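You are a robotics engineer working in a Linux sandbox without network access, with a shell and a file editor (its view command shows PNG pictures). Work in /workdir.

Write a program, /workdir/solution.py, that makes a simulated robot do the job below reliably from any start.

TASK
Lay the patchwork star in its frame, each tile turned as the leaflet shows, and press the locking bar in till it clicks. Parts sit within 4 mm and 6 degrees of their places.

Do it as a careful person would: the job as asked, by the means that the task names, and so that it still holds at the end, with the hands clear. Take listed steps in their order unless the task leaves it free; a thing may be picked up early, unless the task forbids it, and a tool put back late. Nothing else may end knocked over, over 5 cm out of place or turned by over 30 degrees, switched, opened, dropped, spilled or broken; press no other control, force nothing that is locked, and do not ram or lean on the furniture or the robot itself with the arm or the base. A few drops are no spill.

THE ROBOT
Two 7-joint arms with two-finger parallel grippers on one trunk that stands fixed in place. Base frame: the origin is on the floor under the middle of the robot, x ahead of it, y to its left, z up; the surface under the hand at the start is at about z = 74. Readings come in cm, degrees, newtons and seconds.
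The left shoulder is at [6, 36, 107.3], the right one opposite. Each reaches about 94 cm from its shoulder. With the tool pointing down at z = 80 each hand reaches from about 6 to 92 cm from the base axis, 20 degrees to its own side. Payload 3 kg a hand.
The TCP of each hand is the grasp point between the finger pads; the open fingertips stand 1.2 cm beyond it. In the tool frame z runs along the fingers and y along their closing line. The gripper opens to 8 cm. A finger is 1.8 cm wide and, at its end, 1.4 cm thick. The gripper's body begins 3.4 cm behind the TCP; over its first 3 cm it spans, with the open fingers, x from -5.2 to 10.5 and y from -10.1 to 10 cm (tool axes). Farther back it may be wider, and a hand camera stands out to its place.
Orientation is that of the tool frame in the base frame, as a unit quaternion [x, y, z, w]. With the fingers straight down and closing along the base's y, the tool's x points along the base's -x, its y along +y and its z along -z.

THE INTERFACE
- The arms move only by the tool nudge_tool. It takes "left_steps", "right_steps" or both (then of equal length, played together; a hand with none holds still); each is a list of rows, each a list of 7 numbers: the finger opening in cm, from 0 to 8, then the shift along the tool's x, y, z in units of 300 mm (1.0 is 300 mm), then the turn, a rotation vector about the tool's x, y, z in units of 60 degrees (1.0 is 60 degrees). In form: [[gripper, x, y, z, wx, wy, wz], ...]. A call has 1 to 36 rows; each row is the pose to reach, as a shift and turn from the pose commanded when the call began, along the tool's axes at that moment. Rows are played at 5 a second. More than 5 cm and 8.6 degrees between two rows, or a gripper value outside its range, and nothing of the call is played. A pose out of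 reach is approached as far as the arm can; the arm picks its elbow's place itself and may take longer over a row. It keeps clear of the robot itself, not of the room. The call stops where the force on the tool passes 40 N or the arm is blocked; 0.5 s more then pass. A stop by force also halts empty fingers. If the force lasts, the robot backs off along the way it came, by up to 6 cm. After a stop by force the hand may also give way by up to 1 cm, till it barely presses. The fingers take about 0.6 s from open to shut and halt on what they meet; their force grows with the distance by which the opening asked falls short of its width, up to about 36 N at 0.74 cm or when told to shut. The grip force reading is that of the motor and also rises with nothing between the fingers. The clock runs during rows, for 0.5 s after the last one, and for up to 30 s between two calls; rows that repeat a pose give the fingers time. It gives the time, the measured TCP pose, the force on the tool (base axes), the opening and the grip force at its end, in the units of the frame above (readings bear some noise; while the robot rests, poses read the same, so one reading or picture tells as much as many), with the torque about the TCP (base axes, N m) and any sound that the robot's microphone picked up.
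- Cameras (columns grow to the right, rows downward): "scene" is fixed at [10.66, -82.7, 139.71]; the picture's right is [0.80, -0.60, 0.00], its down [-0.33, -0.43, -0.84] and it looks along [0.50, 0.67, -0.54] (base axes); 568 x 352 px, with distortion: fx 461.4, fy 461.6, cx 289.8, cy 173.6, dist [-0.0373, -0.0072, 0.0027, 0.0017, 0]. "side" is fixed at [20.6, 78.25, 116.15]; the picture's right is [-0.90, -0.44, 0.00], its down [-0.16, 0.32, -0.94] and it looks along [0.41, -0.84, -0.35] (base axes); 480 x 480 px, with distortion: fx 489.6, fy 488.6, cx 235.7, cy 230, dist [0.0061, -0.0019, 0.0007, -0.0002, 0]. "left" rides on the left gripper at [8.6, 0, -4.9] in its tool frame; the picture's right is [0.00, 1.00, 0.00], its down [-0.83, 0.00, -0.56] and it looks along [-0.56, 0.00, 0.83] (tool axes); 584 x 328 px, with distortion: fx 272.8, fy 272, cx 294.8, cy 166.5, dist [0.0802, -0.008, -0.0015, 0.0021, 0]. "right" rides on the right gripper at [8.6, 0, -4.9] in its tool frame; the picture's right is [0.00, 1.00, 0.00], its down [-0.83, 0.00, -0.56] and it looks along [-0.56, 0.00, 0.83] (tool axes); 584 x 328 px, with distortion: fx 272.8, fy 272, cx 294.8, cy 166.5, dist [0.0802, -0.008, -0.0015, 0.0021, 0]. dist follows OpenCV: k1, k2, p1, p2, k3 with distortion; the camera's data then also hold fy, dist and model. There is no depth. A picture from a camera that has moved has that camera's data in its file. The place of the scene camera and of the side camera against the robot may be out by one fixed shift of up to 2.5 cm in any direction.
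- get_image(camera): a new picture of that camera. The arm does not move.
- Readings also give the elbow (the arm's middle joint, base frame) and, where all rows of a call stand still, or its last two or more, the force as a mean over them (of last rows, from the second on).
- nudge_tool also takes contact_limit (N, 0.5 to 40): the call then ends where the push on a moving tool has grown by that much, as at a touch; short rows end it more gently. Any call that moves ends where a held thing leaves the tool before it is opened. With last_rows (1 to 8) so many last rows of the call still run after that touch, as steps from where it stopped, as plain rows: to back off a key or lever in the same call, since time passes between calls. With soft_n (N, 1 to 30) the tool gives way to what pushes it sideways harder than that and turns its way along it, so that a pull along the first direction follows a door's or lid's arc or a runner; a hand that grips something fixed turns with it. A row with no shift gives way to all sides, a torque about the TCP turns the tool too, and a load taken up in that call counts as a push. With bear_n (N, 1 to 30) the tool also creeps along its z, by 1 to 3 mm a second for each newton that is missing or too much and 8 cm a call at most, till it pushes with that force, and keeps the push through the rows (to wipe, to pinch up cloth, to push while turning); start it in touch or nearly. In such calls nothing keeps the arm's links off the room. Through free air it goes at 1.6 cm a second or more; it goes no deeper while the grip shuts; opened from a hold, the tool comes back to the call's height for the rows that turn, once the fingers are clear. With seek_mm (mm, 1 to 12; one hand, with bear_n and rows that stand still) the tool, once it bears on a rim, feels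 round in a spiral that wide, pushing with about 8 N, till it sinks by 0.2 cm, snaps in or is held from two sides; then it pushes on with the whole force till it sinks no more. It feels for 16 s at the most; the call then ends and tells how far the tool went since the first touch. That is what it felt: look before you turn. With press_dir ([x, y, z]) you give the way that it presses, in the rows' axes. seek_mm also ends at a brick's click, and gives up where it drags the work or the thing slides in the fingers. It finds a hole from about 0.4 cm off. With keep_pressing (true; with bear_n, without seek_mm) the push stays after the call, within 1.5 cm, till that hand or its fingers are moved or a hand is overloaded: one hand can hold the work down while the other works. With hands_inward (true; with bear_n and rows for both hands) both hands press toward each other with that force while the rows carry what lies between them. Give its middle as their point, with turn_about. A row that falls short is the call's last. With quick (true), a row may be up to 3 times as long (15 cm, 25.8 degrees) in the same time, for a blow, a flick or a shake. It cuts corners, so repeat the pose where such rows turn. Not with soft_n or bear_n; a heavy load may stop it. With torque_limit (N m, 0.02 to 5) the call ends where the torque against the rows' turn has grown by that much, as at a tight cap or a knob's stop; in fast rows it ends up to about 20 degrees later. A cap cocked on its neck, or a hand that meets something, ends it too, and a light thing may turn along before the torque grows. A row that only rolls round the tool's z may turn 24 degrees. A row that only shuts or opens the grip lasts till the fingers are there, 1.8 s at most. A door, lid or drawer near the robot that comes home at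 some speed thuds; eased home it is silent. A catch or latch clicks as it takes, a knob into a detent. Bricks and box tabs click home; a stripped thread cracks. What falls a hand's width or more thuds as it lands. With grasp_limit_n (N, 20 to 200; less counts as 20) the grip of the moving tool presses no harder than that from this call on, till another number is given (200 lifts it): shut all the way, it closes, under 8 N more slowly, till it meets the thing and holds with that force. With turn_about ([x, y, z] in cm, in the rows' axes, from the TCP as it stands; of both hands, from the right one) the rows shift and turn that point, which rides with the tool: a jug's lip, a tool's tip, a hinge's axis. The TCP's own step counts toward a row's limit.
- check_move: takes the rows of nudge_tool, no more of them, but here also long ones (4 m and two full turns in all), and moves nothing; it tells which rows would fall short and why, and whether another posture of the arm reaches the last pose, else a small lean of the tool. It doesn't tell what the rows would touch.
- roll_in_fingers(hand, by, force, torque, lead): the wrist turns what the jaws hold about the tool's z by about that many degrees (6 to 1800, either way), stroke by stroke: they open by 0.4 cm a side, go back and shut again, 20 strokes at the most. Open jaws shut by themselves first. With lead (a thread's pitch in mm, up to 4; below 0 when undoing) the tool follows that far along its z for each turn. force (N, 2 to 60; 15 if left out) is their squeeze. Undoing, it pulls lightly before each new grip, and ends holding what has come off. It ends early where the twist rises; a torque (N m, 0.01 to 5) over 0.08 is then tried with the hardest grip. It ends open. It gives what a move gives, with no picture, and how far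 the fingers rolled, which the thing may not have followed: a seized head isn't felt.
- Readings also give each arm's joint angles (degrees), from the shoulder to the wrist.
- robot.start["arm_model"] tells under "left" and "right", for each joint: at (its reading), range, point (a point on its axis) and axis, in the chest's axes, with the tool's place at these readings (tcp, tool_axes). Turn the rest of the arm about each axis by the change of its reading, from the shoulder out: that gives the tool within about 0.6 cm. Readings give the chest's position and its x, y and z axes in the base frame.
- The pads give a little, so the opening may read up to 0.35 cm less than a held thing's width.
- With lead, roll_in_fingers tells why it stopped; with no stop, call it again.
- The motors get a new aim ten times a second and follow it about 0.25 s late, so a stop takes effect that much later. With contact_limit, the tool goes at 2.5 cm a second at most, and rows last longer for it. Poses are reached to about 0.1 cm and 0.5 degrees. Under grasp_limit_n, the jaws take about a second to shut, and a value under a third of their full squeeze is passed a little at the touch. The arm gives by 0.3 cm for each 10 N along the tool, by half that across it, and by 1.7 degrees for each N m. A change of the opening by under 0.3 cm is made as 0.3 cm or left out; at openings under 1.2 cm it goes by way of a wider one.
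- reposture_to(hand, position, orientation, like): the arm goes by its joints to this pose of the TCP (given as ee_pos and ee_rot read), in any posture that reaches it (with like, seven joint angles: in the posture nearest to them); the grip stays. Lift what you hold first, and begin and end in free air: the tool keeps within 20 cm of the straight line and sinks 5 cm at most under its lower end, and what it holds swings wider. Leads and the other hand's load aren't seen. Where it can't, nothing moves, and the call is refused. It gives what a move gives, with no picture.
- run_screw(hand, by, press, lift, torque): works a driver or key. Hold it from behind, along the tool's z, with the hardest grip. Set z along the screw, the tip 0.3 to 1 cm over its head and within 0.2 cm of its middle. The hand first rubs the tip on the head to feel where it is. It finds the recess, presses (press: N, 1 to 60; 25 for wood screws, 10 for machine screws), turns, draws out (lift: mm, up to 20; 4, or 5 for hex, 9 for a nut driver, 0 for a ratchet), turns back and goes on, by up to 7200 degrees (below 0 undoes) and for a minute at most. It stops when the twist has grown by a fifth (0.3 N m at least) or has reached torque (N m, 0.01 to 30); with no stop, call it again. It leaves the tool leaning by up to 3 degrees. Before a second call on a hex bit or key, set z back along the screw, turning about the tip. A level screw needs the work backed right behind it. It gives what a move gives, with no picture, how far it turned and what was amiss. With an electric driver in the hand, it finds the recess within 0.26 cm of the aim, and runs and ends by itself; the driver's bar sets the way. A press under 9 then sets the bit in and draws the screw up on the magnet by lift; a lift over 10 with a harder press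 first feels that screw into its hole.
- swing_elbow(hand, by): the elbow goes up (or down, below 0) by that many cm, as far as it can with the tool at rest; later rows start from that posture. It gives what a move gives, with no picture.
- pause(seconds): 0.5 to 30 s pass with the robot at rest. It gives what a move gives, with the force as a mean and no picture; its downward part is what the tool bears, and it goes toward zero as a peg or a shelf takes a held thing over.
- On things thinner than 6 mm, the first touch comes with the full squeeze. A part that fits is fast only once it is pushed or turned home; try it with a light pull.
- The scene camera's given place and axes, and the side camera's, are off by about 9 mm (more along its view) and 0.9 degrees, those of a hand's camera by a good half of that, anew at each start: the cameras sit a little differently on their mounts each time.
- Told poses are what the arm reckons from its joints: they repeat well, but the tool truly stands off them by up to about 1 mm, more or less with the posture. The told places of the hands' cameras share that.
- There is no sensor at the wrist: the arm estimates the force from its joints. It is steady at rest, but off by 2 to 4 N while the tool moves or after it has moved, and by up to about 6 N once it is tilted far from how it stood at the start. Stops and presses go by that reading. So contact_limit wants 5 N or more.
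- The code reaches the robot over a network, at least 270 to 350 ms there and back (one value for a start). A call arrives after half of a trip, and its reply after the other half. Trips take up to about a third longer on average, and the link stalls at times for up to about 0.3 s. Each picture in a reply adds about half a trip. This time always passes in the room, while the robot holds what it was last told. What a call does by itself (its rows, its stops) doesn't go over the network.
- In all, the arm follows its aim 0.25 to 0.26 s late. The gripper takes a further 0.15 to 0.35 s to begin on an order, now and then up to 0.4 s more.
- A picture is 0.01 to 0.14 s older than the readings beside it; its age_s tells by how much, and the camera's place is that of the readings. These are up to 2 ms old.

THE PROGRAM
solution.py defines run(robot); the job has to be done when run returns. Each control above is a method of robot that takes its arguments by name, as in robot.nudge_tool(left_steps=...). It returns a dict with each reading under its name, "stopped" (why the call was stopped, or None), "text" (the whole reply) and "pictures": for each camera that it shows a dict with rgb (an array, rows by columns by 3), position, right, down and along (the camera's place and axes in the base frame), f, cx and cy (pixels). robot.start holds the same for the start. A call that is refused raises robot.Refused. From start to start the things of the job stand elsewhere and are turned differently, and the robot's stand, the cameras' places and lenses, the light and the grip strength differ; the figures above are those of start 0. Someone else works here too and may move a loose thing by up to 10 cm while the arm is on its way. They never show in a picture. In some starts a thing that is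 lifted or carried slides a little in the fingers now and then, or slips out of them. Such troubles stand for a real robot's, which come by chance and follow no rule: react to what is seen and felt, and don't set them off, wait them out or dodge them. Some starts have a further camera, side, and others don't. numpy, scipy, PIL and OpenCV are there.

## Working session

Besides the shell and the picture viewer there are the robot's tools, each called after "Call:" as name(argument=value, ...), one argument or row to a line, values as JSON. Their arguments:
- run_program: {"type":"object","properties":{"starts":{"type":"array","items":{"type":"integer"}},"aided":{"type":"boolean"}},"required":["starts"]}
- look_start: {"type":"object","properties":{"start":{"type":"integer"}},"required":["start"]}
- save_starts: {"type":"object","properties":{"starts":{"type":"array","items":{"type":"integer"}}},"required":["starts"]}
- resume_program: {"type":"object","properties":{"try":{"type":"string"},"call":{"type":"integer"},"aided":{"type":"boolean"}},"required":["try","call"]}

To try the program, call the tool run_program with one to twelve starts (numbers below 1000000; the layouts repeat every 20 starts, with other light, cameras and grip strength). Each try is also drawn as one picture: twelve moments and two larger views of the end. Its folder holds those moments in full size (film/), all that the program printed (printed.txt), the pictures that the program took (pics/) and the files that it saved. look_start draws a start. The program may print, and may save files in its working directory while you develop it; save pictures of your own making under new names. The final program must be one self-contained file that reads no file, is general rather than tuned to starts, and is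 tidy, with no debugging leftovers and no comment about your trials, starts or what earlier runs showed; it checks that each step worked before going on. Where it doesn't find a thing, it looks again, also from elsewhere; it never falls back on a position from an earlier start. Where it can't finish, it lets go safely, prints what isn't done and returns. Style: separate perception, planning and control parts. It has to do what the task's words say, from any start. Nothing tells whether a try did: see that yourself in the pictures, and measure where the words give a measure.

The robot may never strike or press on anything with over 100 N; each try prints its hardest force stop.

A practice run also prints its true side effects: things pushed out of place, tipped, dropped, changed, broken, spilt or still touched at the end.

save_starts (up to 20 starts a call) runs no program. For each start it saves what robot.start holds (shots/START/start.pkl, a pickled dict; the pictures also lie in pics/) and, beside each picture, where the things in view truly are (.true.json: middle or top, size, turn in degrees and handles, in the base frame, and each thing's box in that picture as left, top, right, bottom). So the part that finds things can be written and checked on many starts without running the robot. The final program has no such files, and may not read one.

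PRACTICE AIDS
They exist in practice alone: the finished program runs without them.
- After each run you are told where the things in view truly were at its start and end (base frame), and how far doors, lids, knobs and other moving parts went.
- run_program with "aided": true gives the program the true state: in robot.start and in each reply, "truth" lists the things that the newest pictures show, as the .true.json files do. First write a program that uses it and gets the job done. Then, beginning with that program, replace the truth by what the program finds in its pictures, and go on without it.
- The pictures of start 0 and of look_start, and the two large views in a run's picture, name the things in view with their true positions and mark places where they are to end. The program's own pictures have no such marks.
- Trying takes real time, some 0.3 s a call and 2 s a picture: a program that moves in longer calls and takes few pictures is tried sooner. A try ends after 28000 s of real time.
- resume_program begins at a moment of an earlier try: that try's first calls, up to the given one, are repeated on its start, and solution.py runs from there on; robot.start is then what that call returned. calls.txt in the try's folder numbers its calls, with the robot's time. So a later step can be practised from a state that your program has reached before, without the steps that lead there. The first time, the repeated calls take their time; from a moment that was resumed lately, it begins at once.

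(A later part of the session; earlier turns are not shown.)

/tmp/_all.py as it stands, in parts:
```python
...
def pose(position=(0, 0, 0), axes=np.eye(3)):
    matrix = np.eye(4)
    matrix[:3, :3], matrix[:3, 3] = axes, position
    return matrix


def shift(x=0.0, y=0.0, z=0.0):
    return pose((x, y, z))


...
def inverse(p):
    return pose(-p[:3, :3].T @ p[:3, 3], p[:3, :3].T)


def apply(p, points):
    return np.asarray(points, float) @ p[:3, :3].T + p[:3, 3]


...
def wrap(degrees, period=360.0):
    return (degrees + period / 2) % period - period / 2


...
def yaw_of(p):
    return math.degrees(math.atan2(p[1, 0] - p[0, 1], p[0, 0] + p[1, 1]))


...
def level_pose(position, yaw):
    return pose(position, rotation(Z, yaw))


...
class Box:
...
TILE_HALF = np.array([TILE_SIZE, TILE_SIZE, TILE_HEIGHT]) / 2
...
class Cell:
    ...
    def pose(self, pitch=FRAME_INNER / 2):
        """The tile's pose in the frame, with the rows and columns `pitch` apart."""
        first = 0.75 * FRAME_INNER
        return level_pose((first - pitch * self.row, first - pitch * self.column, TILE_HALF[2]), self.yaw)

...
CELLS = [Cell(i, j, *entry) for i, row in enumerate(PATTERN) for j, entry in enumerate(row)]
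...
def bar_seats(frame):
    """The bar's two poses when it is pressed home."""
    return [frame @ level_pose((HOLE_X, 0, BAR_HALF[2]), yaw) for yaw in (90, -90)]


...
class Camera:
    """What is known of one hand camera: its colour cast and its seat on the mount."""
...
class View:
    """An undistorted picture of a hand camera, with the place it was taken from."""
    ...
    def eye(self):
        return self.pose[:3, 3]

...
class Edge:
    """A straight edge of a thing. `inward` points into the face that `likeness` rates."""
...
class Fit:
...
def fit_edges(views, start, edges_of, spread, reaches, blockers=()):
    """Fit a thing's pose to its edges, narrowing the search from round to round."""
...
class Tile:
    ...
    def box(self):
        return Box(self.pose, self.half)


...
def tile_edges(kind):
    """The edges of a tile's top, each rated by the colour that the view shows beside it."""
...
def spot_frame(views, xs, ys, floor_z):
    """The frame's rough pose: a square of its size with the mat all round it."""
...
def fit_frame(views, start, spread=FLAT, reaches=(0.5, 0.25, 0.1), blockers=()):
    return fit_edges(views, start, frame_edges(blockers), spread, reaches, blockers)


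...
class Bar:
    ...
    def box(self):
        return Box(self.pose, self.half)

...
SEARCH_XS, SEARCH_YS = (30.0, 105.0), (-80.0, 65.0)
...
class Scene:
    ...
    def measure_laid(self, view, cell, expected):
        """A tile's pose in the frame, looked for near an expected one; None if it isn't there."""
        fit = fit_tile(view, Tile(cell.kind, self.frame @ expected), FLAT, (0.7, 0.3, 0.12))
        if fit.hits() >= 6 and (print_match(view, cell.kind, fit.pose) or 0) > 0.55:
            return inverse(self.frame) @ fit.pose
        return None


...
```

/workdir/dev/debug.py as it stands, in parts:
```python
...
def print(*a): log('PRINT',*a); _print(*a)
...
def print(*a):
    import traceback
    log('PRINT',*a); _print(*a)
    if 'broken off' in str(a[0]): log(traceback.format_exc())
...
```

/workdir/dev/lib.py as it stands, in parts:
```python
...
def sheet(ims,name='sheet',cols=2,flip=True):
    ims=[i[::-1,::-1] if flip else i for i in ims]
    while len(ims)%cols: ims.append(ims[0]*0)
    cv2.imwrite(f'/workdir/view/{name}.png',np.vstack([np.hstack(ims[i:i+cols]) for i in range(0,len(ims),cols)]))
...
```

View /workdir/view/sheet.png

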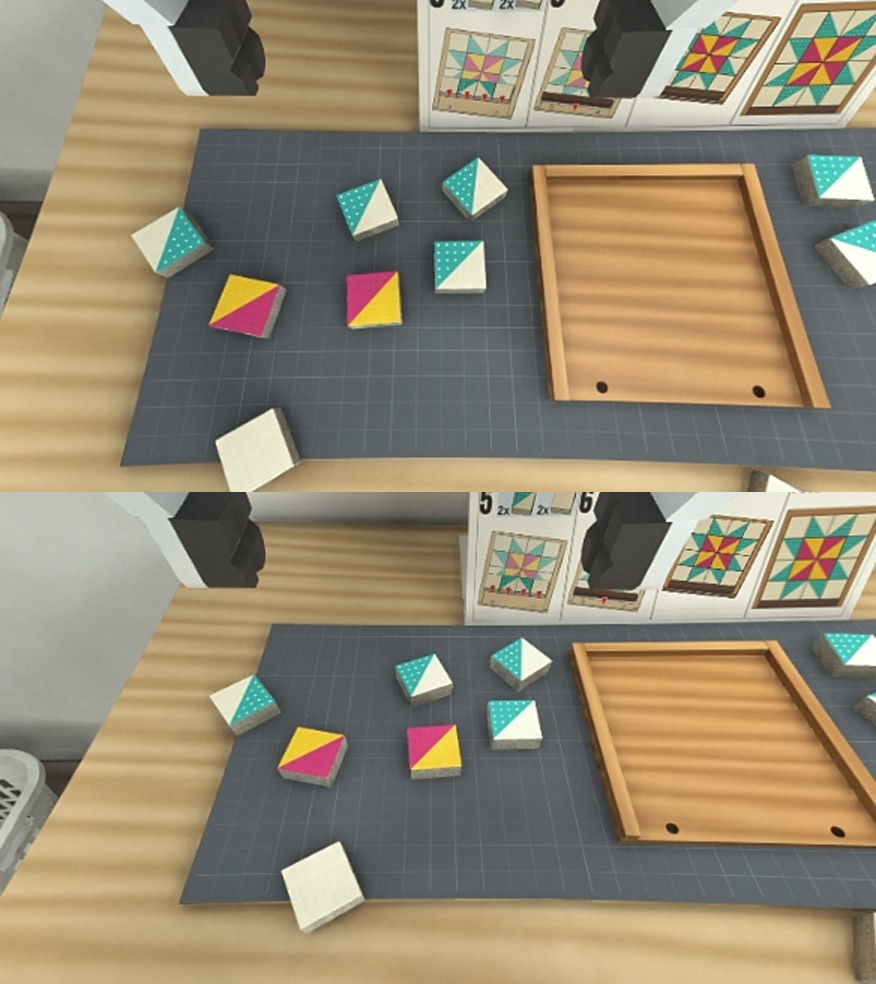

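```bash
cd /workdir; cat > dev/t62.py <<'E'
exec(open('/workdir/dev/lib.py').read())
from PIL import Image
def load(f):
    j=json.load(open(f[:-4]+'.json')); j['rgb']=np.array(Image.open(f).convert('RGB')); return j
ims=[]
for run in sorted(glob.glob('/workdir/runs/%s*'%sys.argv[1])):
    fs=sorted(glob.glob(run+'/pics/*.png'),key=lambda f:int(os.path.basename(f).split('_')[0]))
    cam=Camera()
    for f in fs[-4:][::-1]:
        v=View(load(f),cam,8.0)
        if v.eye[2]>95: break
    sc=Scene(); fr=spot_frame([v],SEARCH_XS,SEARCH_YS,75.8)
    # the camera's seat from the sixteen prints taken as one plate, then the frame against it
    def plate(view,p):
        E=[]
        for c in CELLS:
            q=c.pose(4.43)
            if c.kind!='plain': E+=[Edge(apply(q,e.start),apply(q,e.end),q[:3,:3]@e.inward,e.likeness) for e in tile_edges(c.kind)(view,p@q)[4:]]
        return E
    fr=max((fit_edges([v],shift(x,y)@fr,plate,np.array([2,2,1,1,1,5.]),(1.0,0.5,0.25,0.12)) for x in(-.7,0,.7) for y in (-.7,0,.7)),key=Fit.hits).pose
    for k in range(2):
        bl=[Box(fr@c.pose(),TILE_HALF) for c in CELLS]+[Bar(bar_seats(fr)[0]).box()]
        fr=fit_frame([v],fr,np.array([.3,.3,.15,.3,.3,1.]),(0.25,0.1),bl).pose
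    lev=level_pose((*fr[:2,3],75.8),yaw_of(fr)); cam.correction=inverse(v.told)@lev@inverse(fr)@v.told; sc.frame=lev
    off=[];yaws=[]
    for c in CELLS:
        p=sc.measure_laid(v,c,c.pose(4.43)); off.append((np.nan,)*2 if p is None else (p-c.pose())[:2,3]); yaws.append(0 if p is None else abs(wrap(yaw_of(p)-c.yaw)))
    off=np.array(off); r=np.hypot(*off.T); k=np.nanargmax(r)
    print(run.split('_')[-1],'unseen',np.isnan(r).sum(),'max %.2f'%r[k],k,off[k],'yaw %.1f'%max(yaws),flush=True)
E
python3 dev/t62.py 026
```

```text
start81 unseen 0 max 0.23 6 [0.11 0.2 ] yaw 1.0
start82 unseen 0 max 0.29 14 [0.28 0.08] yaw 0.9
start83 unseen 0 max 0.22 13 [0.16 0.14] yaw 0.8
start84 unseen 0 max 0.24 14 [0.13 0.2 ] yaw 0.8
start85 unseen 0 max 0.24 7 [0.03 0.24] yaw 1.3
start86 unseen 0 max 0.20 10 [0.07 0.19] yaw 0.6
start87 unseen 0 max 0.27 15 [0.11 0.25] yaw 0.5
start88 unseen 0 max 0.31 14 [0.22 0.23] yaw 1.0
start89 unseen 0 max 0.23 7 [0.08 0.22] yaw 0.7
start90 unseen 0 max 0.28 15 [0.18 0.22] yaw 0.2
start91 unseen 0 max 0.29 7 [0.11 0.27] yaw 0.6
start94 unseen 0 max 0.26 7 [0.08 0.25] yaw 1.0
```

Call:
run_program(
  starts=[92,93,95,96,97,98,99,100,113,116,119,120],
)

```text
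start 92: the program ran to its end; ended at 1163 s after 651 calls; force stops 0; side effects: none; picture: runs/027_start92/film.png
truly, at the start (base frame, cm): plain tile middle [52.7, -15.2, 75.9], turned 0.0 degrees; star point tile middle [73.5, 7.1, 75.9], turned -87.0 degrees; star point tile middle [78.7, -43.9, 75.9], turned 151.0 degrees; plain tile middle [50.8, -4.9, 75.5], turned 10.0 degrees; star point tile middle [67.0, 16.1, 75.9], turned 3.0 degrees; pinwheel tile middle [59.8, -25.0, 75.9], turned 34.0 degrees; pinwheel tile middle [68.8, 30.4, 75.9], turned 147.0 degrees; star point tile middle [77.9, -25.3, 75.9], turned -36.0 degrees; star point tile middle [83.8, 18.6, 75.6], turned 142.0 degrees; pinwheel tile middle [74.4, 16.9, 75.9], turned -116.0 degrees; pinwheel tile middle [67.1, -42.0, 75.9], turned -176.0 degrees; star point tile middle [67.2, -25.9, 75.9], turned 175.0 degrees; plain tile middle [75.9, -33.8, 75.9], turned -178.0 degrees; star point tile middle [84.6, 26.3, 75.5], turned -46.0 degrees; star point tile middle [67.4, -33.9, 75.9], turned 3.0 degrees; plain tile middle [58.0, -40.8, 75.9], turned 160.0 degrees
truly, at the end (base frame, cm): plain tile middle [74.0, -2.3, 76.7], turned -90.0 degrees; star point tile middle [74.1, -11.2, 76.7], turned -180.0 degrees; star point tile middle [65.2, -2.3, 76.7], turned -180.0 degrees; plain tile middle [74.1, -15.7, 76.7], turned 90.0 degrees; star point tile middle [74.0, -6.7, 76.7], turned 90.0 degrees; pinwheel tile middle [69.6, -6.8, 76.7], turned 90.0 degrees; pinwheel tile middle [65.2, -11.1, 76.7], turned -90.0 degrees; star point tile middle [60.8, -11.3, 76.7], turned -90.0 degrees; star point tile middle [60.7, -6.7, 76.7], turned 0.0 degrees;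 pinwheel tile middle [65.1, -6.7, 76.7], turned -180.0 degrees; pinwheel tile middle [69.7, -11.2, 76.7], turned 0.0 degrees; star point tile middle [69.6, -2.3, 76.7], turned -90.0 degrees; plain tile middle [60.8, -2.3, 76.7], turned -90.0 degrees; star point tile middle [65.3, -15.6, 76.7], turned 90.0 degrees; star point tile middle [69.7, -15.6, 76.7], turned 0.0 degrees; plain tile middle [60.7, -15.7, 76.7], turned -180.0 degrees
the star tile of row 3, place 4: seen from near, the grip had no room
the locking bar: the fingers didn't get hold of it
The star is laid and the bar has clicked home.

start 93: the program ran to its end; ended at 1032 s after 578 calls; force stops 0; side effects: none; picture: runs/027_start93/film.png
truly, at the start (base frame, cm): plain tile middle [57.0, 31.9, 75.9], turned -166.0 degrees; star point tile middle [64.5, 13.4, 75.9], turned -65.0 degrees; star point tile middle [75.7, -36.7, 75.9], turned -94.0 degrees; plain tile middle [49.7, 13.8, 75.4], turned 129.0 degrees; star point tile middle [67.0, 21.1, 75.9], turned 3.0 degrees; pinwheel tile middle [60.3, -31.8, 75.9], turned -47.0 degrees; pinwheel tile middle [83.6, 35.5, 75.6], turned -111.0 degrees; star point tile middle [75.9, -20.9, 75.9], turned -4.0 degrees; star point tile middle [77.6, 23.1, 75.9], turned 9.0 degrees; pinwheel tile middle [75.6, 13.1, 75.9], turned -176.0 degrees; pinwheel tile middle [66.0, -47.8, 75.7], turned -162.0 degrees; star point tile middle [68.4, -19.0, 75.9], turned -95.0 degrees; plain tile middle [81.9, -29.5, 75.9], turned 152.0 degrees; star point tile middle [67.0, 30.2, 75.9], turned -36.0 degrees; star point tile middle [69.3, -27.2, 75.9], turned 39.0 degrees; plain tile middle [49.5, -18.5, 74.9], turned -173.0 degrees
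truly, at the end (base frame, cm): plain tile middle [60.5, -10.4, 76.7], turned 90.0 degrees; star point tile middle [73.9, -5.8, 76.7], turned -180.0 degrees; star point tile middle [60.5, -5.9, 76.7], turned -90.0 degrees; plain tile middle [73.9, -10.2, 76.7], turned -180.0 degrees; star point tile middle [73.8, -1.4, 76.7], turned 90.0 degrees; pinwheel tile middle [69.5, -5.9, 76.7], turned 0.0 degrees; pinwheel tile middle [64.9, -5.9, 76.7], turned -90.0 degrees; star point tile middle [65.0, -10.5, 76.7], turned 90.0 degrees; star point tile middle [69.4, 3.0, 76.7], turned -90.0 degrees; pinwheel tile middle [69.4, -1.4, 76.7], turned 91.0 degrees; pinwheel tile middle [64.9, -1.5, 76.7], turned -179.0 degrees; star point tile middle [69.5, -10.4, 76.7], turned 0.0 degrees; plain tile middle [60.5, 2.9, 76.7], turned -180.0 degrees; star point tile middle [60.5, -1.5, 76.7], turned 1.0 degrees; star point tile middle [64.9, 2.9, 76.7], turned -179.0 degrees; plain tile middle [73.9, 3.0, 76.7], turned 90.0 degrees
The star is laid and the bar has clicked home.

start 95: the program ran to its end; ended at 1136 s after 653 calls; force stops 1, the hardest at 40 N; side effects: none; picture: runs/027_start95/film.png
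truly, at the start (base frame, cm): plain tile middle [45.0, -13.5, 75.5], turned 127.0 degrees; star point tile middle [72.7, 11.3, 75.9], turned -92.0 degrees; star point tile middle [78.3, -44.3, 75.6], turned 82.0 degrees; plain tile middle [56.3, 18.7, 75.9], turned -132.0 degrees; star point tile middle [71.3, 18.0, 75.9], turned -78.0 degrees; pinwheel tile middle [47.6, -25.0, 75.9], turned 4.0 degrees; pinwheel tile middle [78.7, 19.9, 75.5], turned 172.0 degrees; star point tile middle [72.7, -29.2, 75.9], turned -18.0 degrees; star point tile middle [66.0, 31.5, 75.9], turned 40.0 degrees; pinwheel tile middle [63.7, 14.9, 75.9], turned -81.0 degrees; pinwheel tile middle [59.9, -40.9, 75.9], turned 85.0 degrees; star point tile middle [62.2, -25.9, 75.9], turned 175.0 degrees; plain tile middle [75.2, -51.4, 75.9], turned 93.0 degrees; star point tile middle [77.1, 28.3, 75.9], turned -115.0 degrees; star point tile middle [62.4, -33.9, 75.9], turned 3.0 degrees; plain tile middle [46.8, -34.0, 75.8], turned 37.0 degrees
truly, at the end (base frame, cm): plain tile middle [69.0, -2.2, 76.7], turned -180.0 degrees; star point tile middle [69.0, -11.0, 76.7], turned 180.0 degrees; star point tile middle [55.7, -11.2, 76.7], turned -91.0 degrees; plain tile middle [69.0, -15.5, 76.7], turned 90.0 degrees; star point tile middle [64.6, -2.2, 76.7], turned -90.0 degrees; pinwheel tile middle [64.7, -6.6, 76.7], turned 90.0 degrees; pinwheel tile middle [60.2, -11.2, 76.7], turned -91.0 degrees; star point tile middle [60.2, -15.6, 76.7], turned 90.0 degrees; star point tile middle [64.6, -15.5, 76.7], turned 0.0 degrees; pinwheel tile middle [64.6, -11.1, 76.7], turned -1.0 degrees; pinwheel tile middle [60.2, -6.7, 76.7], turned 180.0 degrees; star point tile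 middle [60.2, -2.3, 76.7], turned 180.0 degrees; plain tile middle [55.7, -2.4, 76.7], turned 90.0 degrees; star point tile middle [69.1, -6.6, 76.7], turned 90.0 degrees; star point tile middle [55.8, -6.8, 76.7], turned 0.0 degrees; plain tile middle [55.8, -15.7, 76.7], turned 90.0 degrees
the pinwheel tile of row 3, place 3: the tile slipped out of the fingers
the pinwheel tile of row 3, place 3: the tile slipped out of the fingers
the star tile of row 4, place 3: the tile slipped out of the fingers
the star tile of row 4, place 3: the tile slipped out of the fingers
The star is laid and the bar has clicked home.

start 96: the program ran to its end; ended at 1082 s after 553 calls; force stops 0; side effects: none; picture: runs/027_start96/film.png
truly, at the start (base frame, cm): plain tile middle [56.3, -8.7, 75.6], turned -18.0 degrees; star point tile middle [73.4, 18.9, 75.9], turned 51.0 degrees; star point tile middle [75.6, -41.5, 75.9], turned -38.0 degrees; plain tile middle [56.0, 6.8, 75.6], turned 139.0 degrees; star point tile middle [81.2, 18.0, 75.9], turned -147.0 degrees; pinwheel tile middle [64.4, -34.4, 75.9], turned -164.0 degrees; pinwheel tile middle [77.0, 43.1, 75.9], turned -60.0 degrees; star point tile middle [80.9, -15.9, 75.9], turned -4.0 degrees; star point tile middle [80.6, 26.2, 75.9], turned -4.0 degrees; pinwheel tile middle [86.5, 42.2, 75.9], turned -111.0 degrees; pinwheel tile middle [72.1, -32.0, 75.9], turned -176.0 degrees; star point tile middle [72.2, -15.9, 75.9], turned 175.0 degrees; plain tile middle [79.2, -26.4, 75.9], turned -129.0 degrees; star point tile middle [77.6, 35.1, 75.9], turned 27.0 degrees; star point tile middle [72.4, -23.9, 75.9], turned 3.0 degrees; plain tile middle [58.7, 16.7, 75.9],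 turned -22.0 degrees
truly, at the end (base frame, cm): plain tile middle [79.0, 7.8, 76.7], turned -90.0 degrees; star point tile middle [79.0, 3.4, 76.7], turned 90.0 degrees; star point tile middle [74.5, -5.5, 76.7], turned 0.0 degrees; plain tile middle [79.0, -5.5, 76.7], turned 90.0 degrees; star point tile middle [70.1, -5.5, 76.7], turned 90.0 degrees; pinwheel tile middle [74.6, -1.0, 76.7], turned 0.0 degrees; pinwheel tile middle [70.1, 3.4, 76.7], turned -180.0 degrees; star point tile middle [65.7, -1.1, 76.7], turned -90.0 degrees; star point tile middle [65.7, 3.3, 76.7], turned 0.0 degrees; pinwheel tile middle [70.1, -1.1, 76.7], turned -90.0 degrees; pinwheel tile middle [74.6, 3.4, 76.7], turned 90.0 degrees; star point tile middle [79.0, -1.0, 76.7], turned -180.0 degrees; plain tile middle [65.7, -5.5, 76.7], turned -90.0 degrees; star point tile middle [70.1, 7.8, 76.7], turned -180.0 degrees; star point tile middle [74.6, 7.8, 76.7], turned -90.0 degrees; plain tile middle [65.7, 7.7, 76.7], turned 0.0 degrees
the locking bar: it had to be drawn into the open first
The star is laid and the bar has clicked home.

start 97: the program ran to its end; ended at 1626 s after 960 calls; force stops 0; side effects: none; picture: runs/027_start97/film.png
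truly, at the start (base frame, cm): plain tile middle [47.0, 10.4, 75.8], turned 159.0 degrees; star point tile middle [79.9, 32.3, 75.4], turned 159.0 degrees; star point tile middle [78.4, -39.3, 75.6], turned 90.0 degrees; plain tile middle [51.8, 18.4, 75.9], turned 23.0 degrees; star point tile middle [60.8, 35.7, 75.9], turned -123.0 degrees; pinwheel tile middle [52.3, -31.0, 75.9], turned 59.0 degrees; pinwheel tile middle [78.5, 22.8, 75.6], turned -142.0 degrees; star point tile middle [72.1, -22.1, 75.9], turned -26.0 degrees; star point tile middle [63.5, 13.2, 75.9], turned -7.0 degrees; pinwheel tile middle [60.1, 20.7, 75.9], turned -96.0 degrees; pinwheel tile middle [62.1, -37.0, 75.9], turned -176.0 degrees; star point tile middle [62.9, -18.8, 75.9], turned 57.0 degrees; plain tile middle [70.8, -39.3, 75.9], turned -171.0 degrees; star point tile middle [72.0, 37.6, 75.9], turned -108.0 degrees; star point tile middle [62.4, -28.9, 75.9], turned 3.0 degrees; plain tile middle [51.2, -39.1, 75.9], turned 60.0 degrees
truly, at the end (base frame, cm): plain tile middle [69.0, -10.4, 76.7], turned -90.0 degrees; star point tile middle [79.9, 32.3, 75.4], turned 159.0 degrees; star point tile middle [78.4, -39.3, 75.6], turned 90.0 degrees; plain tile middle [68.9, 2.8, 76.7], turned -90.0 degrees; star point tile middle [64.4, 2.8, 76.7], turned -90.0 degrees; pinwheel tile middle [64.6, -6.2, 76.7], turned 0.0 degrees; pinwheel tile middle [88.2, 21.4, 74.9], turned -140.0 degrees; star point tile middle [72.1, -22.1, 75.9], turned -26.0 degrees; star point tile middle [69.0, -6.0, 76.7], turned -180.0 degrees; pinwheel tile middle [64.6, -1.6, 76.7], turned 90.0 degrees; pinwheel tile middle [60.2, -1.8, 76.7], turned -180.0 degrees; star point tile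 middle [68.9, -1.6, 76.7], turned 90.0 degrees; plain tile middle [70.8, -39.3, 75.9], turned -171.0 degrees; star point tile middle [60.0, 2.8, 76.7], turned -180.0 degrees; star point tile middle [64.5, -10.6, 76.7], turned 0.0 degrees; plain tile middle [51.2, -39.1, 75.9], turned 60.0 degrees
the pinwheel tile of row 3, place 3: the tile was not where it had been seen
the pinwheel tile of row 3, place 3: no way was found to get hold of it
the pinwheel tile of row 3, place 3: no way was found to get hold of it
the pinwheel tile of row 3, place 3: no way was found to get hold of it
the pinwheel tile of row 3, place 3: no way was found to get hold of it
the pinwheel tile of row 3, place 3: no way was found to get hold of it
the pinwheel tile of row 3, place 3: no way was found to get hold of it
the pinwheel tile of row 3, place 3: no way was found to get hold of it
the pinwheel tile of row 3, place 3: no way was found to get hold of it
the pinwheel tile of row 3, place 3: no way was found to get hold of it
the pinwheel tile of row 3, place 3: no way was found to get hold of it
the pinwheel tile of row 3, place 3: no way was found to get hold of it
the pinwheel tile of row 3, place 3: no way was found to get hold of it
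the pinwheel tile of row 3, place 3: no way was found to get hold of it
the pinwheel tile of row 3, place 3: no way was found to get hold of it
the pinwheel tile of row 3, place 3: no way was found to get hold of it
Not done: the pinwheel tile of row 3, place 3 is not in its place; the star tile of row 3, place 4 is not in its place; the plain tile of row 4, place 1 is not in its place; the star tile of row 4, place 2 is not in its place; the star tile of row 4, place 3 is not in its place; the plain tile of row 4, place 4 is not in its place; the locking bar has not clicked home.

start 98: the program ran to its end; ended at 1055 s after 592 calls; force stops 1, the hardest at 41 N; side effects: none; picture: runs/027_start98/film.png
truly, at the start (base frame, cm): plain tile middle [54.6, 36.1, 75.9], turned 110.0 degrees; star point tile middle [74.4, 41.1, 75.9], turned 140.0 degrees; star point tile middle [71.4, -23.2, 75.9], turned -89.0 degrees; plain tile middle [46.4, 31.1, 75.7], turned -17.0 degrees; star point tile middle [66.8, 43.5, 75.9], turned 72.0 degrees; pinwheel tile middle [55.4, -24.4, 75.9], turned -125.0 degrees; pinwheel tile middle [58.6, 43.0, 75.9], turned -96.0 degrees; star point tile middle [70.9, -15.9, 75.9], turned -4.0 degrees; star point tile middle [58.2, 18.9, 75.9], turned 152.0 degrees; pinwheel tile middle [78.8, 32.8, 75.5], turned 22.0 degrees; pinwheel tile middle [78.3, -32.0, 75.6], turned -178.0 degrees; star point tile middle [62.2, -15.9, 75.9], turned 175.0 degrees; plain tile middle [65.1, -23.7, 75.9], turned 90.0 degrees; star point tile middle [66.5, 20.8, 75.9], turned 98.0 degrees; star point tile middle [61.1, -33.8, 75.9], turned 11.0 degrees; plain tile middle [46.0, -26.6, 75.6], turned 66.0 degrees
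truly, at the end (base frame, cm): plain tile middle [69.1, 7.8, 76.7], turned 0.0 degrees; star point tile middle [64.7, -5.4, 76.7], turned 0.0 degrees; star point tile middle [60.2, 7.8, 76.7], turned -180.0 degrees; plain tile middle [55.8, 7.8, 76.7], turned 90.0 degrees; star point tile middle [60.2, -5.4, 76.7], turned 90.0 degrees; pinwheel tile middle [64.7, 3.4, 76.7], turned 90.0 degrees; pinwheel tile middle [64.7, -1.0, 76.7], turned 0.0 degrees; star point tile middle [55.7, -1.0, 76.7], turned -90.0 degrees; star point tile middle [69.1, -1.0, 76.7], turned -180.0 degrees; pinwheel tile middle [60.3, -1.0, 76.7], turned -90.0 degrees; pinwheel tile middle [60.2, 3.4, 76.7], turned -180.0 degrees; star point tile middle [69.1, 3.4, 76.7], turned 90.0 degrees; plain tile middle [55.7, -5.4, 76.7], turned -180.0 degrees; star point tile middle [64.7, 7.8, 76.7], turned -90.0 degrees; star point tile middle [55.7, 3.4, 76.7], turned 0.0 degrees; plain tile middle [69.1, -5.5, 76.7], turned -180.0 degrees
The star is laid and the bar has clicked home.

start 99: the program ran to its end; ended at 1021 s after 560 calls; force stops 0; side effects: none; picture: runs/027_start99/film.png
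truly, at the start (base frame, cm): plain tile middle [43.9, 24.3, 74.9], turned 147.0 degrees; star point tile middle [60.5, 17.2, 75.9], turned 178.0 degrees; star point tile middle [76.4, -33.1, 75.9], turned -84.0 degrees; plain tile middle [52.8, 34.3, 75.9], turned -30.0 degrees; star point tile middle [62.0, 26.1, 75.9], turned 3.0 degrees; pinwheel tile middle [52.4, -38.4, 75.9], turned -113.0 degrees; pinwheel tile middle [69.9, 17.3, 75.9], turned -87.0 degrees; star point tile middle [70.9, -15.9, 75.9], turned -4.0 degrees; star point tile middle [79.3, 31.2, 75.4], turned -99.0 degrees; pinwheel tile middle [68.6, 23.3, 75.9], turned 84.0 degrees; pinwheel tile middle [62.1, -32.0, 75.9], turned -176.0 degrees; star point tile middle [62.2, -15.9, 75.9], turned 175.0 degrees; plain tile middle [70.9, -23.8, 75.9], turned -178.0 degrees; star point tile middle [71.2, 32.2, 75.9], turned -61.0 degrees; star point tile middle [60.1, -24.5, 75.9], turned 69.0 degrees; plain tile middle [49.9, -16.3, 75.9], turned 174.0 degrees
truly, at the end (base frame, cm): plain tile middle [55.7, -5.5, 76.7], turned -90.0 degrees; star point tile middle [69.1, 3.4, 76.7], turned 90.0 degrees; star point tile middle [60.2, 7.8, 76.7], turned -180.0 degrees; plain tile middle [69.1, -5.5, 76.7], turned -180.0 degrees; star point tile middle [64.6, 7.8, 76.7], turned -90.0 degrees; pinwheel tile middle [60.2, 3.4, 76.7], turned -180.0 degrees; pinwheel tile middle [60.2, -1.0, 76.7], turned -90.0 degrees; star point tile middle [60.2, -5.5, 76.7], turned 90.0 degrees; star point tile middle [55.8, -1.1, 76.7], turned -90.0 degrees; pinwheel tile middle [64.6, 3.4, 76.7], turned 90.0 degrees; pinwheel tile middle [64.6, -1.0, 76.7], turned 0.0 degrees; star point tile middle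 [69.0, -1.0, 76.7], turned 180.0 degrees; plain tile middle [55.7, 7.7, 76.7], turned -90.0 degrees; star point tile middle [55.6, 3.3, 76.7], turned 0.0 degrees; star point tile middle [64.7, -5.5, 76.7], turned 0.0 degrees; plain tile middle [69.0, 7.8, 76.7], turned -90.0 degrees
The star is laid and the bar has clicked home.

start 100: the program ran to its end; ended at 1287 s after 658 calls; force stops 2, the hardest at 43 N; side effects: none; picture: runs/027_start100/film.png
truly, at the start (base frame, cm): plain tile middle [49.3, 6.5, 74.9], turned 13.0 degrees; star point tile middle [68.9, 9.8, 75.9], turned 87.0 degrees; star point tile middle [78.3, -43.2, 75.9], turned -36.0 degrees; plain tile middle [53.6, 23.0, 75.9], turned 122.0 degrees; star point tile middle [84.4, 26.8, 75.4], turned 94.0 degrees; pinwheel tile middle [51.7, -7.7, 75.7], turned -95.0 degrees; pinwheel tile middle [69.6, 33.9, 75.9], turned 125.0 degrees; star point tile middle [75.9, -25.9, 75.9], turned -4.0 degrees; star point tile middle [80.9, 17.7, 75.9], turned -157.0 degrees; pinwheel tile middle [68.4, 26.7, 75.9], turned 84.0 degrees; pinwheel tile middle [66.1, -41.3, 75.9], turned -159.0 degrees; star point tile middle [67.2, -25.9, 75.9], turned 175.0 degrees; plain tile middle [78.1, -32.4, 75.9], turned 75.0 degrees; star point tile middle [73.0, 19.6, 75.9], turned 69.0 degrees; star point tile middle [67.4, -33.9, 75.9], turned 3.0 degrees; plain tile middle [59.3, -34.8, 75.9], turned -168.0 degrees
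truly, at the end (base frame, cm): plain tile middle [73.9, -2.1, 76.7], turned -90.0 degrees; star point tile middle [73.8, -6.5, 76.7], turned 90.0 degrees; star point tile middle [69.4, -15.4, 76.7], turned 0.0 degrees; plain tile middle [60.6, -2.0, 76.7], turned 0.0 degrees; star point tile middle [60.6, -6.5, 76.7], turned 0.0 degrees; pinwheel tile middle [69.4, -11.0, 76.7], turned 0.0 degrees; pinwheel tile middle [65.0, -6.4, 76.7], turned 180.0 degrees; star point tile middle [60.5, -10.9, 76.7], turned -90.0 degrees; star point tile middle [65.0, -15.2, 76.7], turned 90.0 degrees; pinwheel tile middle [64.9, -10.8, 76.7], turned -90.0 degrees; pinwheel tile middle [69.4, -6.6, 76.7], turned 90.0 degrees; star point tile middle [73.8, -11.0, 76.7], turned 180.0 degrees; plain tile middle [60.6, -15.4, 76.7], turned 90.0 degrees; star point tile middle [65.0, -2.0, 76.7], turned 180.0 degrees; star point tile middle [69.4, -2.2, 76.7], turned -90.0 degrees; plain tile middle [73.9, -15.5, 76.7], turned -90.0 degrees
the plain tile of row 4, place 4: the tile was not where it had been seen
the locking bar: it had to be drawn into the open first
Not done: the locking bar has not clicked home.

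start 113: the program ran to its end; ended at 1010 s after 554 calls; force stops 0; side effects: none; picture: runs/027_start113/film.png
truly, at the start (base frame, cm): plain tile middle [57.0, 31.9, 75.9], turned -166.0 degrees; star point tile middle [64.5, 13.4, 75.9], turned -65.0 degrees; star point tile middle [75.7, -36.7, 75.9], turned -94.0 degrees; plain tile middle [49.7, 13.8, 75.4], turned 129.0 degrees; star point tile middle [67.0, 21.1, 75.9], turned 3.0 degrees; pinwheel tile middle [60.3, -31.8, 75.9], turned -47.0 degrees; pinwheel tile middle [83.6, 35.5, 75.6], turned -111.0 degrees; star point tile middle [75.9, -20.9, 75.9], turned -4.0 degrees; star point tile middle [77.6, 23.1, 75.9], turned 9.0 degrees; pinwheel tile middle [75.6, 13.1, 75.9], turned -176.0 degrees; pinwheel tile middle [66.0, -47.8, 75.7], turned -162.0 degrees; star point tile middle [68.4, -19.0, 75.9], turned -95.0 degrees; plain tile middle [81.9, -29.5, 75.9], turned 152.0 degrees; star point tile middle [67.0, 30.2, 75.9], turned -36.0 degrees; star point tile middle [69.3, -27.2, 75.9], turned 39.0 degrees; plain tile middle [49.5, -18.5, 74.9], turned -173.0 degrees
truly, at the end (base frame, cm): plain tile middle [60.6, -10.7, 76.7], turned 89.0 degrees; star point tile middle [73.9, -6.4, 76.7], turned 179.0 degrees; star point tile middle [60.6, -6.2, 76.7], turned -91.0 degrees; plain tile middle [73.8, -10.8, 76.7], turned 179.0 degrees; star point tile middle [73.9, -2.0, 76.7], turned 89.0 degrees; pinwheel tile middle [69.5, -6.5, 76.7], turned -1.0 degrees; pinwheel tile middle [65.1, -6.4, 76.7], turned -91.0 degrees; star point tile middle [65.0, -10.8, 76.7], turned 89.0 degrees; star point tile middle [69.6, 2.5, 76.7], turned -92.0 degrees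; pinwheel tile middle [69.5, -1.9, 76.7], turned 88.0 degrees; pinwheel tile middle [65.1, -2.0, 76.7], turned 178.0 degrees; star point tile middle [69.4, -11.0, 76.7], turned -1.0 degrees; plain tile middle [60.8, 2.7, 76.7], turned 179.0 degrees; star point tile middle [60.7, -1.8, 76.7], turned -1.0 degrees; star point tile middle [65.2, 2.4, 76.7], turned 178.0 degrees; plain tile middle [74.0, 2.4, 76.7], turned 89.0 degrees
The star is laid and the bar has clicked home.

start 116: the program ran to its end; ended at 1131 s after 597 calls; force stops 0; side effects: none; picture: runs/027_start116/film.png
truly, at the start (base frame, cm): plain tile middle [56.3, -8.7, 75.6], turned -18.0 degrees; star point tile middle [73.4, 18.9, 75.9], turned 51.0 degrees; star point tile middle [75.6, -41.5, 75.9], turned -38.0 degrees; plain tile middle [56.0, 6.8, 75.6], turned 139.0 degrees; star point tile middle [81.2, 18.0, 75.9], turned -147.0 degrees; pinwheel tile middle [64.4, -34.4, 75.9], turned -164.0 degrees; pinwheel tile middle [77.0, 43.1, 75.9], turned -60.0 degrees; star point tile middle [80.9, -15.9, 75.9], turned -4.0 degrees; star point tile middle [80.6, 26.2, 75.9], turned -4.0 degrees; pinwheel tile middle [86.5, 42.2, 75.9], turned -111.0 degrees; pinwheel tile middle [72.1, -32.0, 75.9], turned -176.0 degrees; star point tile middle [72.2, -15.9, 75.9], turned 175.0 degrees; plain tile middle [79.2, -26.4, 75.9], turned -129.0 degrees; star point tile middle [77.6, 35.1, 75.9], turned 27.0 degrees; star point tile middle [72.4, -23.9, 75.9], turned 3.0 degrees; plain tile middle [58.7, 16.7, 75.9], turned -22.0 degrees
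truly, at the end (base frame, cm): plain tile middle [79.0, 7.8, 76.7], turned -90.0 degrees; star point tile middle [79.1, 3.4, 76.7], turned 90.0 degrees; star point tile middle [74.7, -5.5, 76.7], turned 0.0 degrees; plain tile middle [79.1, -5.5, 76.7], turned 90.0 degrees; star point tile middle [70.3, -5.6, 76.7], turned 90.0 degrees; pinwheel tile middle [70.3, 3.3, 76.7], turned -180.0 degrees; pinwheel tile middle [74.7, 3.3, 76.7], turned 90.0 degrees; star point tile middle [65.8, -1.1, 76.7], turned -90.0 degrees; star point tile middle [65.9, 3.3, 76.7], turned 0.0 degrees; pinwheel tile middle [70.3, -1.1, 76.7], turned -89.0 degrees; pinwheel tile middle [74.7, -1.1, 76.7], turned 0.0 degrees; star point tile middle [79.1, -1.0, 76.7], turned 180.0 degrees; plain tile middle [65.9, -5.5, 76.7], turned -90.0 degrees; star point tile middle [70.2, 7.8, 76.7], turned -180.0 degrees; star point tile middle [74.6, 7.8, 76.7], turned -90.0 degrees; plain tile middle [65.7, 7.7, 76.7], turned -179.0 degrees
the pinwheel tile of row 2, place 2: the tile was not where it had been seen
the pinwheel tile of row 3, place 3: seen from near, the grip had no room
the locking bar: it had to be drawn into the open first
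The star is laid and the bar has clicked home.

start 119: the program ran to its end; ended at 1005 s after 571 calls; force stops 0; side effects: none; picture: runs/027_start119/film.png
truly, at the start (base frame, cm): plain tile middle [43.9, 24.3, 74.9], turned 147.0 degrees; star point tile middle [60.5, 17.2, 75.9], turned 178.0 degrees; star point tile middle [76.4, -33.1, 75.9], turned -84.0 degrees; plain tile middle [52.8, 34.3, 75.9], turned -30.0 degrees; star point tile middle [62.0, 26.1, 75.9], turned 3.0 degrees; pinwheel tile middle [52.4, -38.4, 75.9], turned -113.0 degrees; pinwheel tile middle [69.9, 17.3, 75.9], turned -87.0 degrees; star point tile middle [70.9, -15.9, 75.9], turned -4.0 degrees; star point tile middle [79.3, 31.2, 75.4], turned -99.0 degrees; pinwheel tile middle [68.6, 23.3, 75.9], turned 84.0 degrees; pinwheel tile middle [62.1, -32.0, 75.9], turned -176.0 degrees; star point tile middle [62.2, -15.9, 75.9], turned 175.0 degrees; plain tile middle [70.9, -23.8, 75.9], turned -178.0 degrees; star point tile middle [71.2, 32.2, 75.9], turned -61.0 degrees; star point tile middle [60.1, -24.5, 75.9], turned 69.0 degrees; plain tile middle [49.9, -16.3, 75.9], turned 174.0 degrees
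truly, at the end (base frame, cm): plain tile middle [69.0, -5.2, 76.7], turned -90.0 degrees; star point tile middle [69.0, 3.7, 76.7], turned 90.0 degrees; star point tile middle [60.0, 8.0, 76.7], turned -180.0 degrees; plain tile middle [55.8, -5.3, 76.7], turned 180.0 degrees; star point tile middle [64.5, 8.0, 76.7], turned -90.0 degrees; pinwheel tile middle [60.2, 3.6, 76.7], turned -180.0 degrees; pinwheel tile middle [60.2, -0.8, 76.7], turned -90.0 degrees; star point tile middle [60.2, -5.3, 76.7], turned 90.0 degrees; star point tile middle [55.8, -0.8, 76.7], turned -90.0 degrees; pinwheel tile middle [64.6, 3.5, 76.7], turned 91.0 degrees; pinwheel tile middle [64.6, -0.9, 76.7], turned 0.0 degrees; star point tile middle [69.0, -0.8, 76.7], turned -180.0 degrees; plain tile middle [55.6, 8.0, 76.7], turned -90.0 degrees; star point tile middle [55.8, 3.6, 76.7], turned 0.0 degrees; star point tile middle [64.6, -5.4, 76.7], turned 0.0 degrees; plain tile middle [69.0, 8.1, 76.7], turned -90.0 degrees
The star is laid and the bar has clicked home.

start 120: the program ran to its end; ended at 983 s after 571 calls; force stops 0; side effects: none; picture: runs/027_start120/film.png
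truly, at the start (base frame, cm): plain tile middle [49.3, 6.5, 74.9], turned 13.0 degrees; star point tile middle [68.9, 9.8, 75.9], turned 87.0 degrees; star point tile middle [78.3, -43.2, 75.9], turned -36.0 degrees; plain tile middle [53.6, 23.0, 75.9], turned 122.0 degrees; star point tile middle [84.4, 26.8, 75.4], turned 94.0 degrees; pinwheel tile middle [51.7, -7.7, 75.7], turned -95.0 degrees; pinwheel tile middle [69.6, 33.9, 75.9], turned 125.0 degrees; star point tile middle [75.9, -25.9, 75.9], turned -4.0 degrees; star point tile middle [80.9, 17.7, 75.9], turned -157.0 degrees; pinwheel tile middle [68.4, 26.7, 75.9], turned 84.0 degrees; pinwheel tile middle [66.1, -41.3, 75.9], turned -159.0 degrees; star point tile middle [67.2, -25.9, 75.9], turned 175.0 degrees; plain tile middle [78.1, -32.4, 75.9], turned 75.0 degrees; star point tile middle [73.0, 19.6, 75.9], turned 69.0 degrees; star point tile middle [67.4, -33.9, 75.9], turned 3.0 degrees; plain tile middle [59.3, -34.8, 75.9], turned -168.0 degrees
truly, at the end (base frame, cm): plain tile middle [74.1, -2.2, 76.7], turned -90.0 degrees; star point tile middle [74.1, -6.6, 76.7], turned 90.0 degrees; star point tile middle [69.5, -15.5, 76.7], turned 0.0 degrees; plain tile middle [60.8, -2.2, 76.7], turned 0.0 degrees; star point tile middle [60.8, -6.6, 76.7], turned 0.0 degrees; pinwheel tile middle [69.6, -11.1, 76.7], turned -1.0 degrees; pinwheel tile middle [65.2, -6.6, 76.7], turned 180.0 degrees; star point tile middle [60.7, -11.0, 76.7], turned -90.0 degrees; star point tile middle [65.1, -15.5, 76.7], turned 90.0 degrees; pinwheel tile middle [65.2, -11.0, 76.7], turned -91.0 degrees; pinwheel tile middle [69.6, -6.6, 76.7], turned 90.0 degrees; star point tile middle [74.0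, -11.0, 76.7], turned 179.0 degrees; plain tile middle [60.7, -15.5, 76.7], turned 0.0 degrees; star point tile middle [65.2, -2.2, 76.7], turned 180.0 degrees; star point tile middle [69.6, -2.2, 76.7], turned -90.0 degrees; plain tile middle [73.9, -15.5, 76.7], turned -90.0 degrees
the star tile of row 3, place 1: the tile slipped out of the fingers
The star is laid and the bar has clicked home.
```

View /workdir/runs/027_start97/film.png

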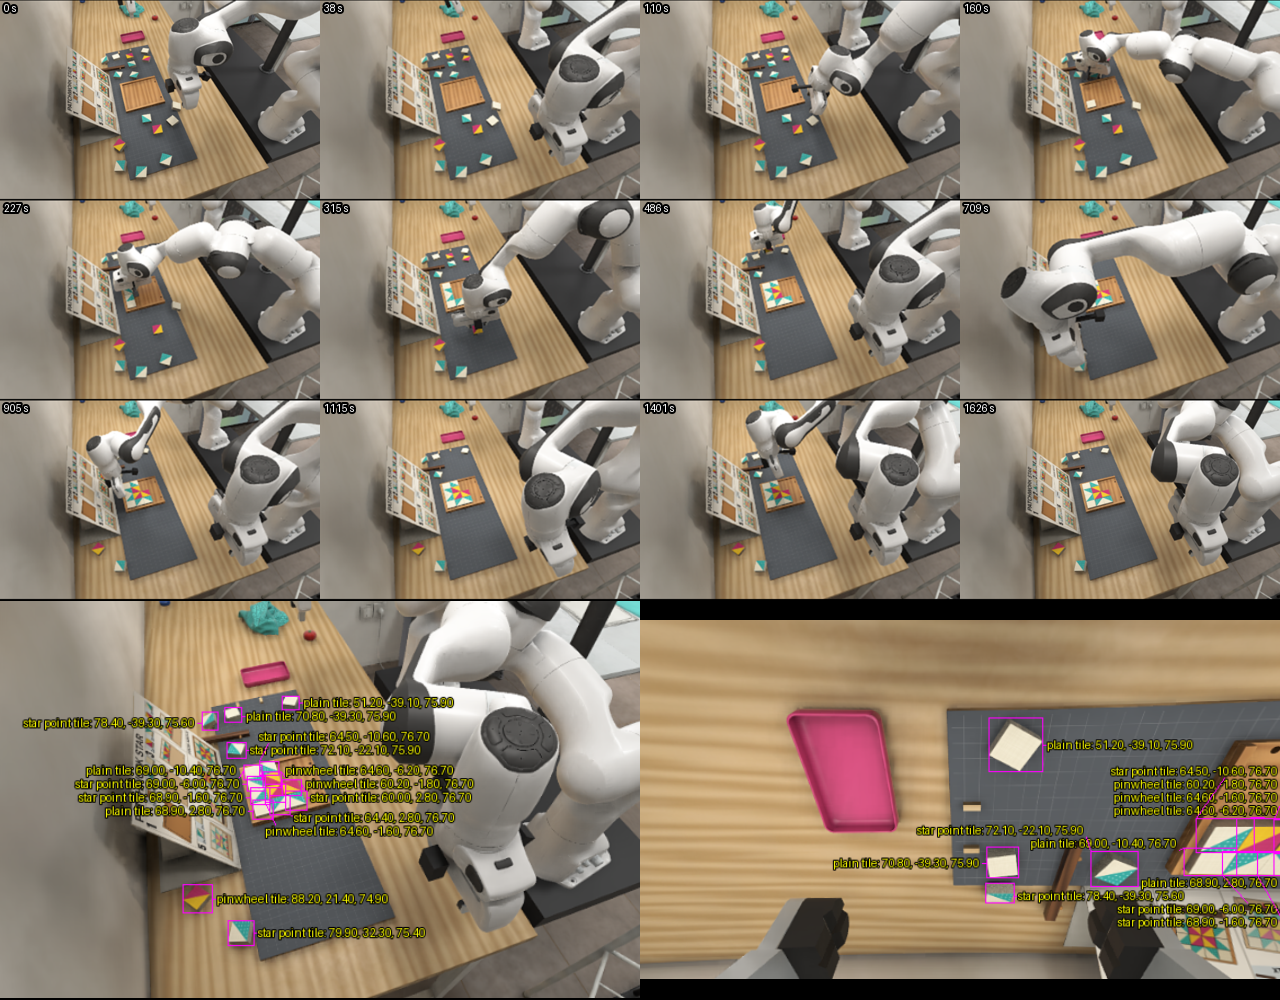

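```bash
cd /workdir; python3 - <<'E'
import cv2,glob,os,numpy as np
fs=sorted(glob.glob('/workdir/runs/027_start100/pics/*.png'),key=lambda f:int(os.path.basename(f).split('_')[0]))
ims=[]
for f in fs[-12:]:
    im=cv2.imread(f)[::-1,::-1].copy(); cv2.putText(im,os.path.basename(f),(4,320),0,0.6,(0,255,0),2); ims.append(cv2.resize(im,None,fx=.75,fy=.75,interpolation=cv2.INTER_AREA))
cv2.imwrite('/workdir/view/sheet.png',np.vstack([np.hstack(ims[i:i+3]) for i in range(0,12,3)]))
E
tail -130 runs/027_start100/calls.txt | grep -v check_move | tr '\n' ';' | cut -c1-3500
```

```text
529 923.1 s get_image;531 927.4 s nudge_tool;532 927.8 s get_image;534 932.0 s nudge_tool;535 932.4 s get_image;537 958.1 s nudge_tool;538 959.8 s nudge_tool;539 963.1 s nudge_tool;540 965.0 s nudge_tool;542 966.6 s nudge_tool;543 968.4 s nudge_tool;544 972.2 s nudge_tool;545 974.3 s nudge_tool;547 978.1 s nudge_tool;548 978.5 s get_image;550 982.9 s nudge_tool;551 983.2 s get_image;553 987.6 s nudge_tool;554 987.9 s get_image;556 1014.2 s nudge_tool;557 1015.8 s nudge_tool;558 1018.3 s nudge_tool;559 1019.9 s nudge_tool;560 1024.8 s nudge_tool;561 1026.5 s nudge_tool;563 1028.4 s nudge_tool;564 1028.8 s get_image;566 1033.1 s nudge_tool;567 1033.5 s get_image;569 1037.8 s nudge_tool;570 1038.2 s get_image;572 1063.5 s nudge_tool;573 1065.2 s nudge_tool;574 1068.5 s nudge_tool;575 1070.3 s nudge_tool;577 1072.0 s nudge_tool;578 1073.7 s nudge_tool;579 1077.6 s nudge_tool;580 1079.7 s nudge_tool;582 1081.5 s nudge_tool;583 1083.2 s nudge_tool;584 1087.1 s nudge_tool;585 1089.2 s nudge_tool;587 1091.6 s nudge_tool;588 1093.3 s nudge_tool;589 1097.3 s nudge_tool;590 1099.4 s nudge_tool;592 1101.3 s nudge_tool;593 1103.0 s nudge_tool;594 1106.8 s nudge_tool;595 1108.5 s nudge_tool;597 1112.5 s nudge_tool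;598 1112.9 s get_image;600 1117.2 s nudge_tool;601 1117.5 s get_image;603 1121.8 s nudge_tool;604 1122.2 s get_image;606 1144.9 s nudge_tool;607 1146.6 s nudge_tool;608 1149.9 s nudge_tool;609 1151.7 s nudge_tool;611 1153.3 s nudge_tool;612 1155.0 s nudge_tool;613 1158.9 s nudge_tool;614 1161.0 s nudge_tool;616 1163.0 s nudge_tool;617 1164.7 s nudge_tool;618 1168.6 s nudge_tool;619 1170.6 s nudge_tool;621 1172.8 s nudge_tool;622 1174.5 s nudge_tool;623 1178.4 s nudge_tool;624 1180.4 s nudge_tool;626 1182.3 s nudge_tool;627 1184.0 s nudge_tool;628 1187.9 s nudge_tool;629 1189.6 s nudge_tool;631 1193.5 s nudge_tool;632 1193.8 s get_image;634 1198.1 s nudge_tool;635 1198.5 s get_image;637 1202.7 s nudge_tool;638 1203.1 s get_image;640 1224.7 s nudge_tool;641 1226.4 s nudge_tool;642 1244.7 s nudge_tool;643 1246.4 s nudge_tool;645 1250.3 s nudge_tool;646 1250.7 s get_image;648 1255.0 s nudge_tool;649 1255.3 s get_image;651 1259.6 s nudge_tool;652 1259.9 s get_image;654 1279.3 s nudge_tool;655 1279.6 s get_image;657 1285.7 s nudge_tool;658 1287.1 s nudge_tool;
```

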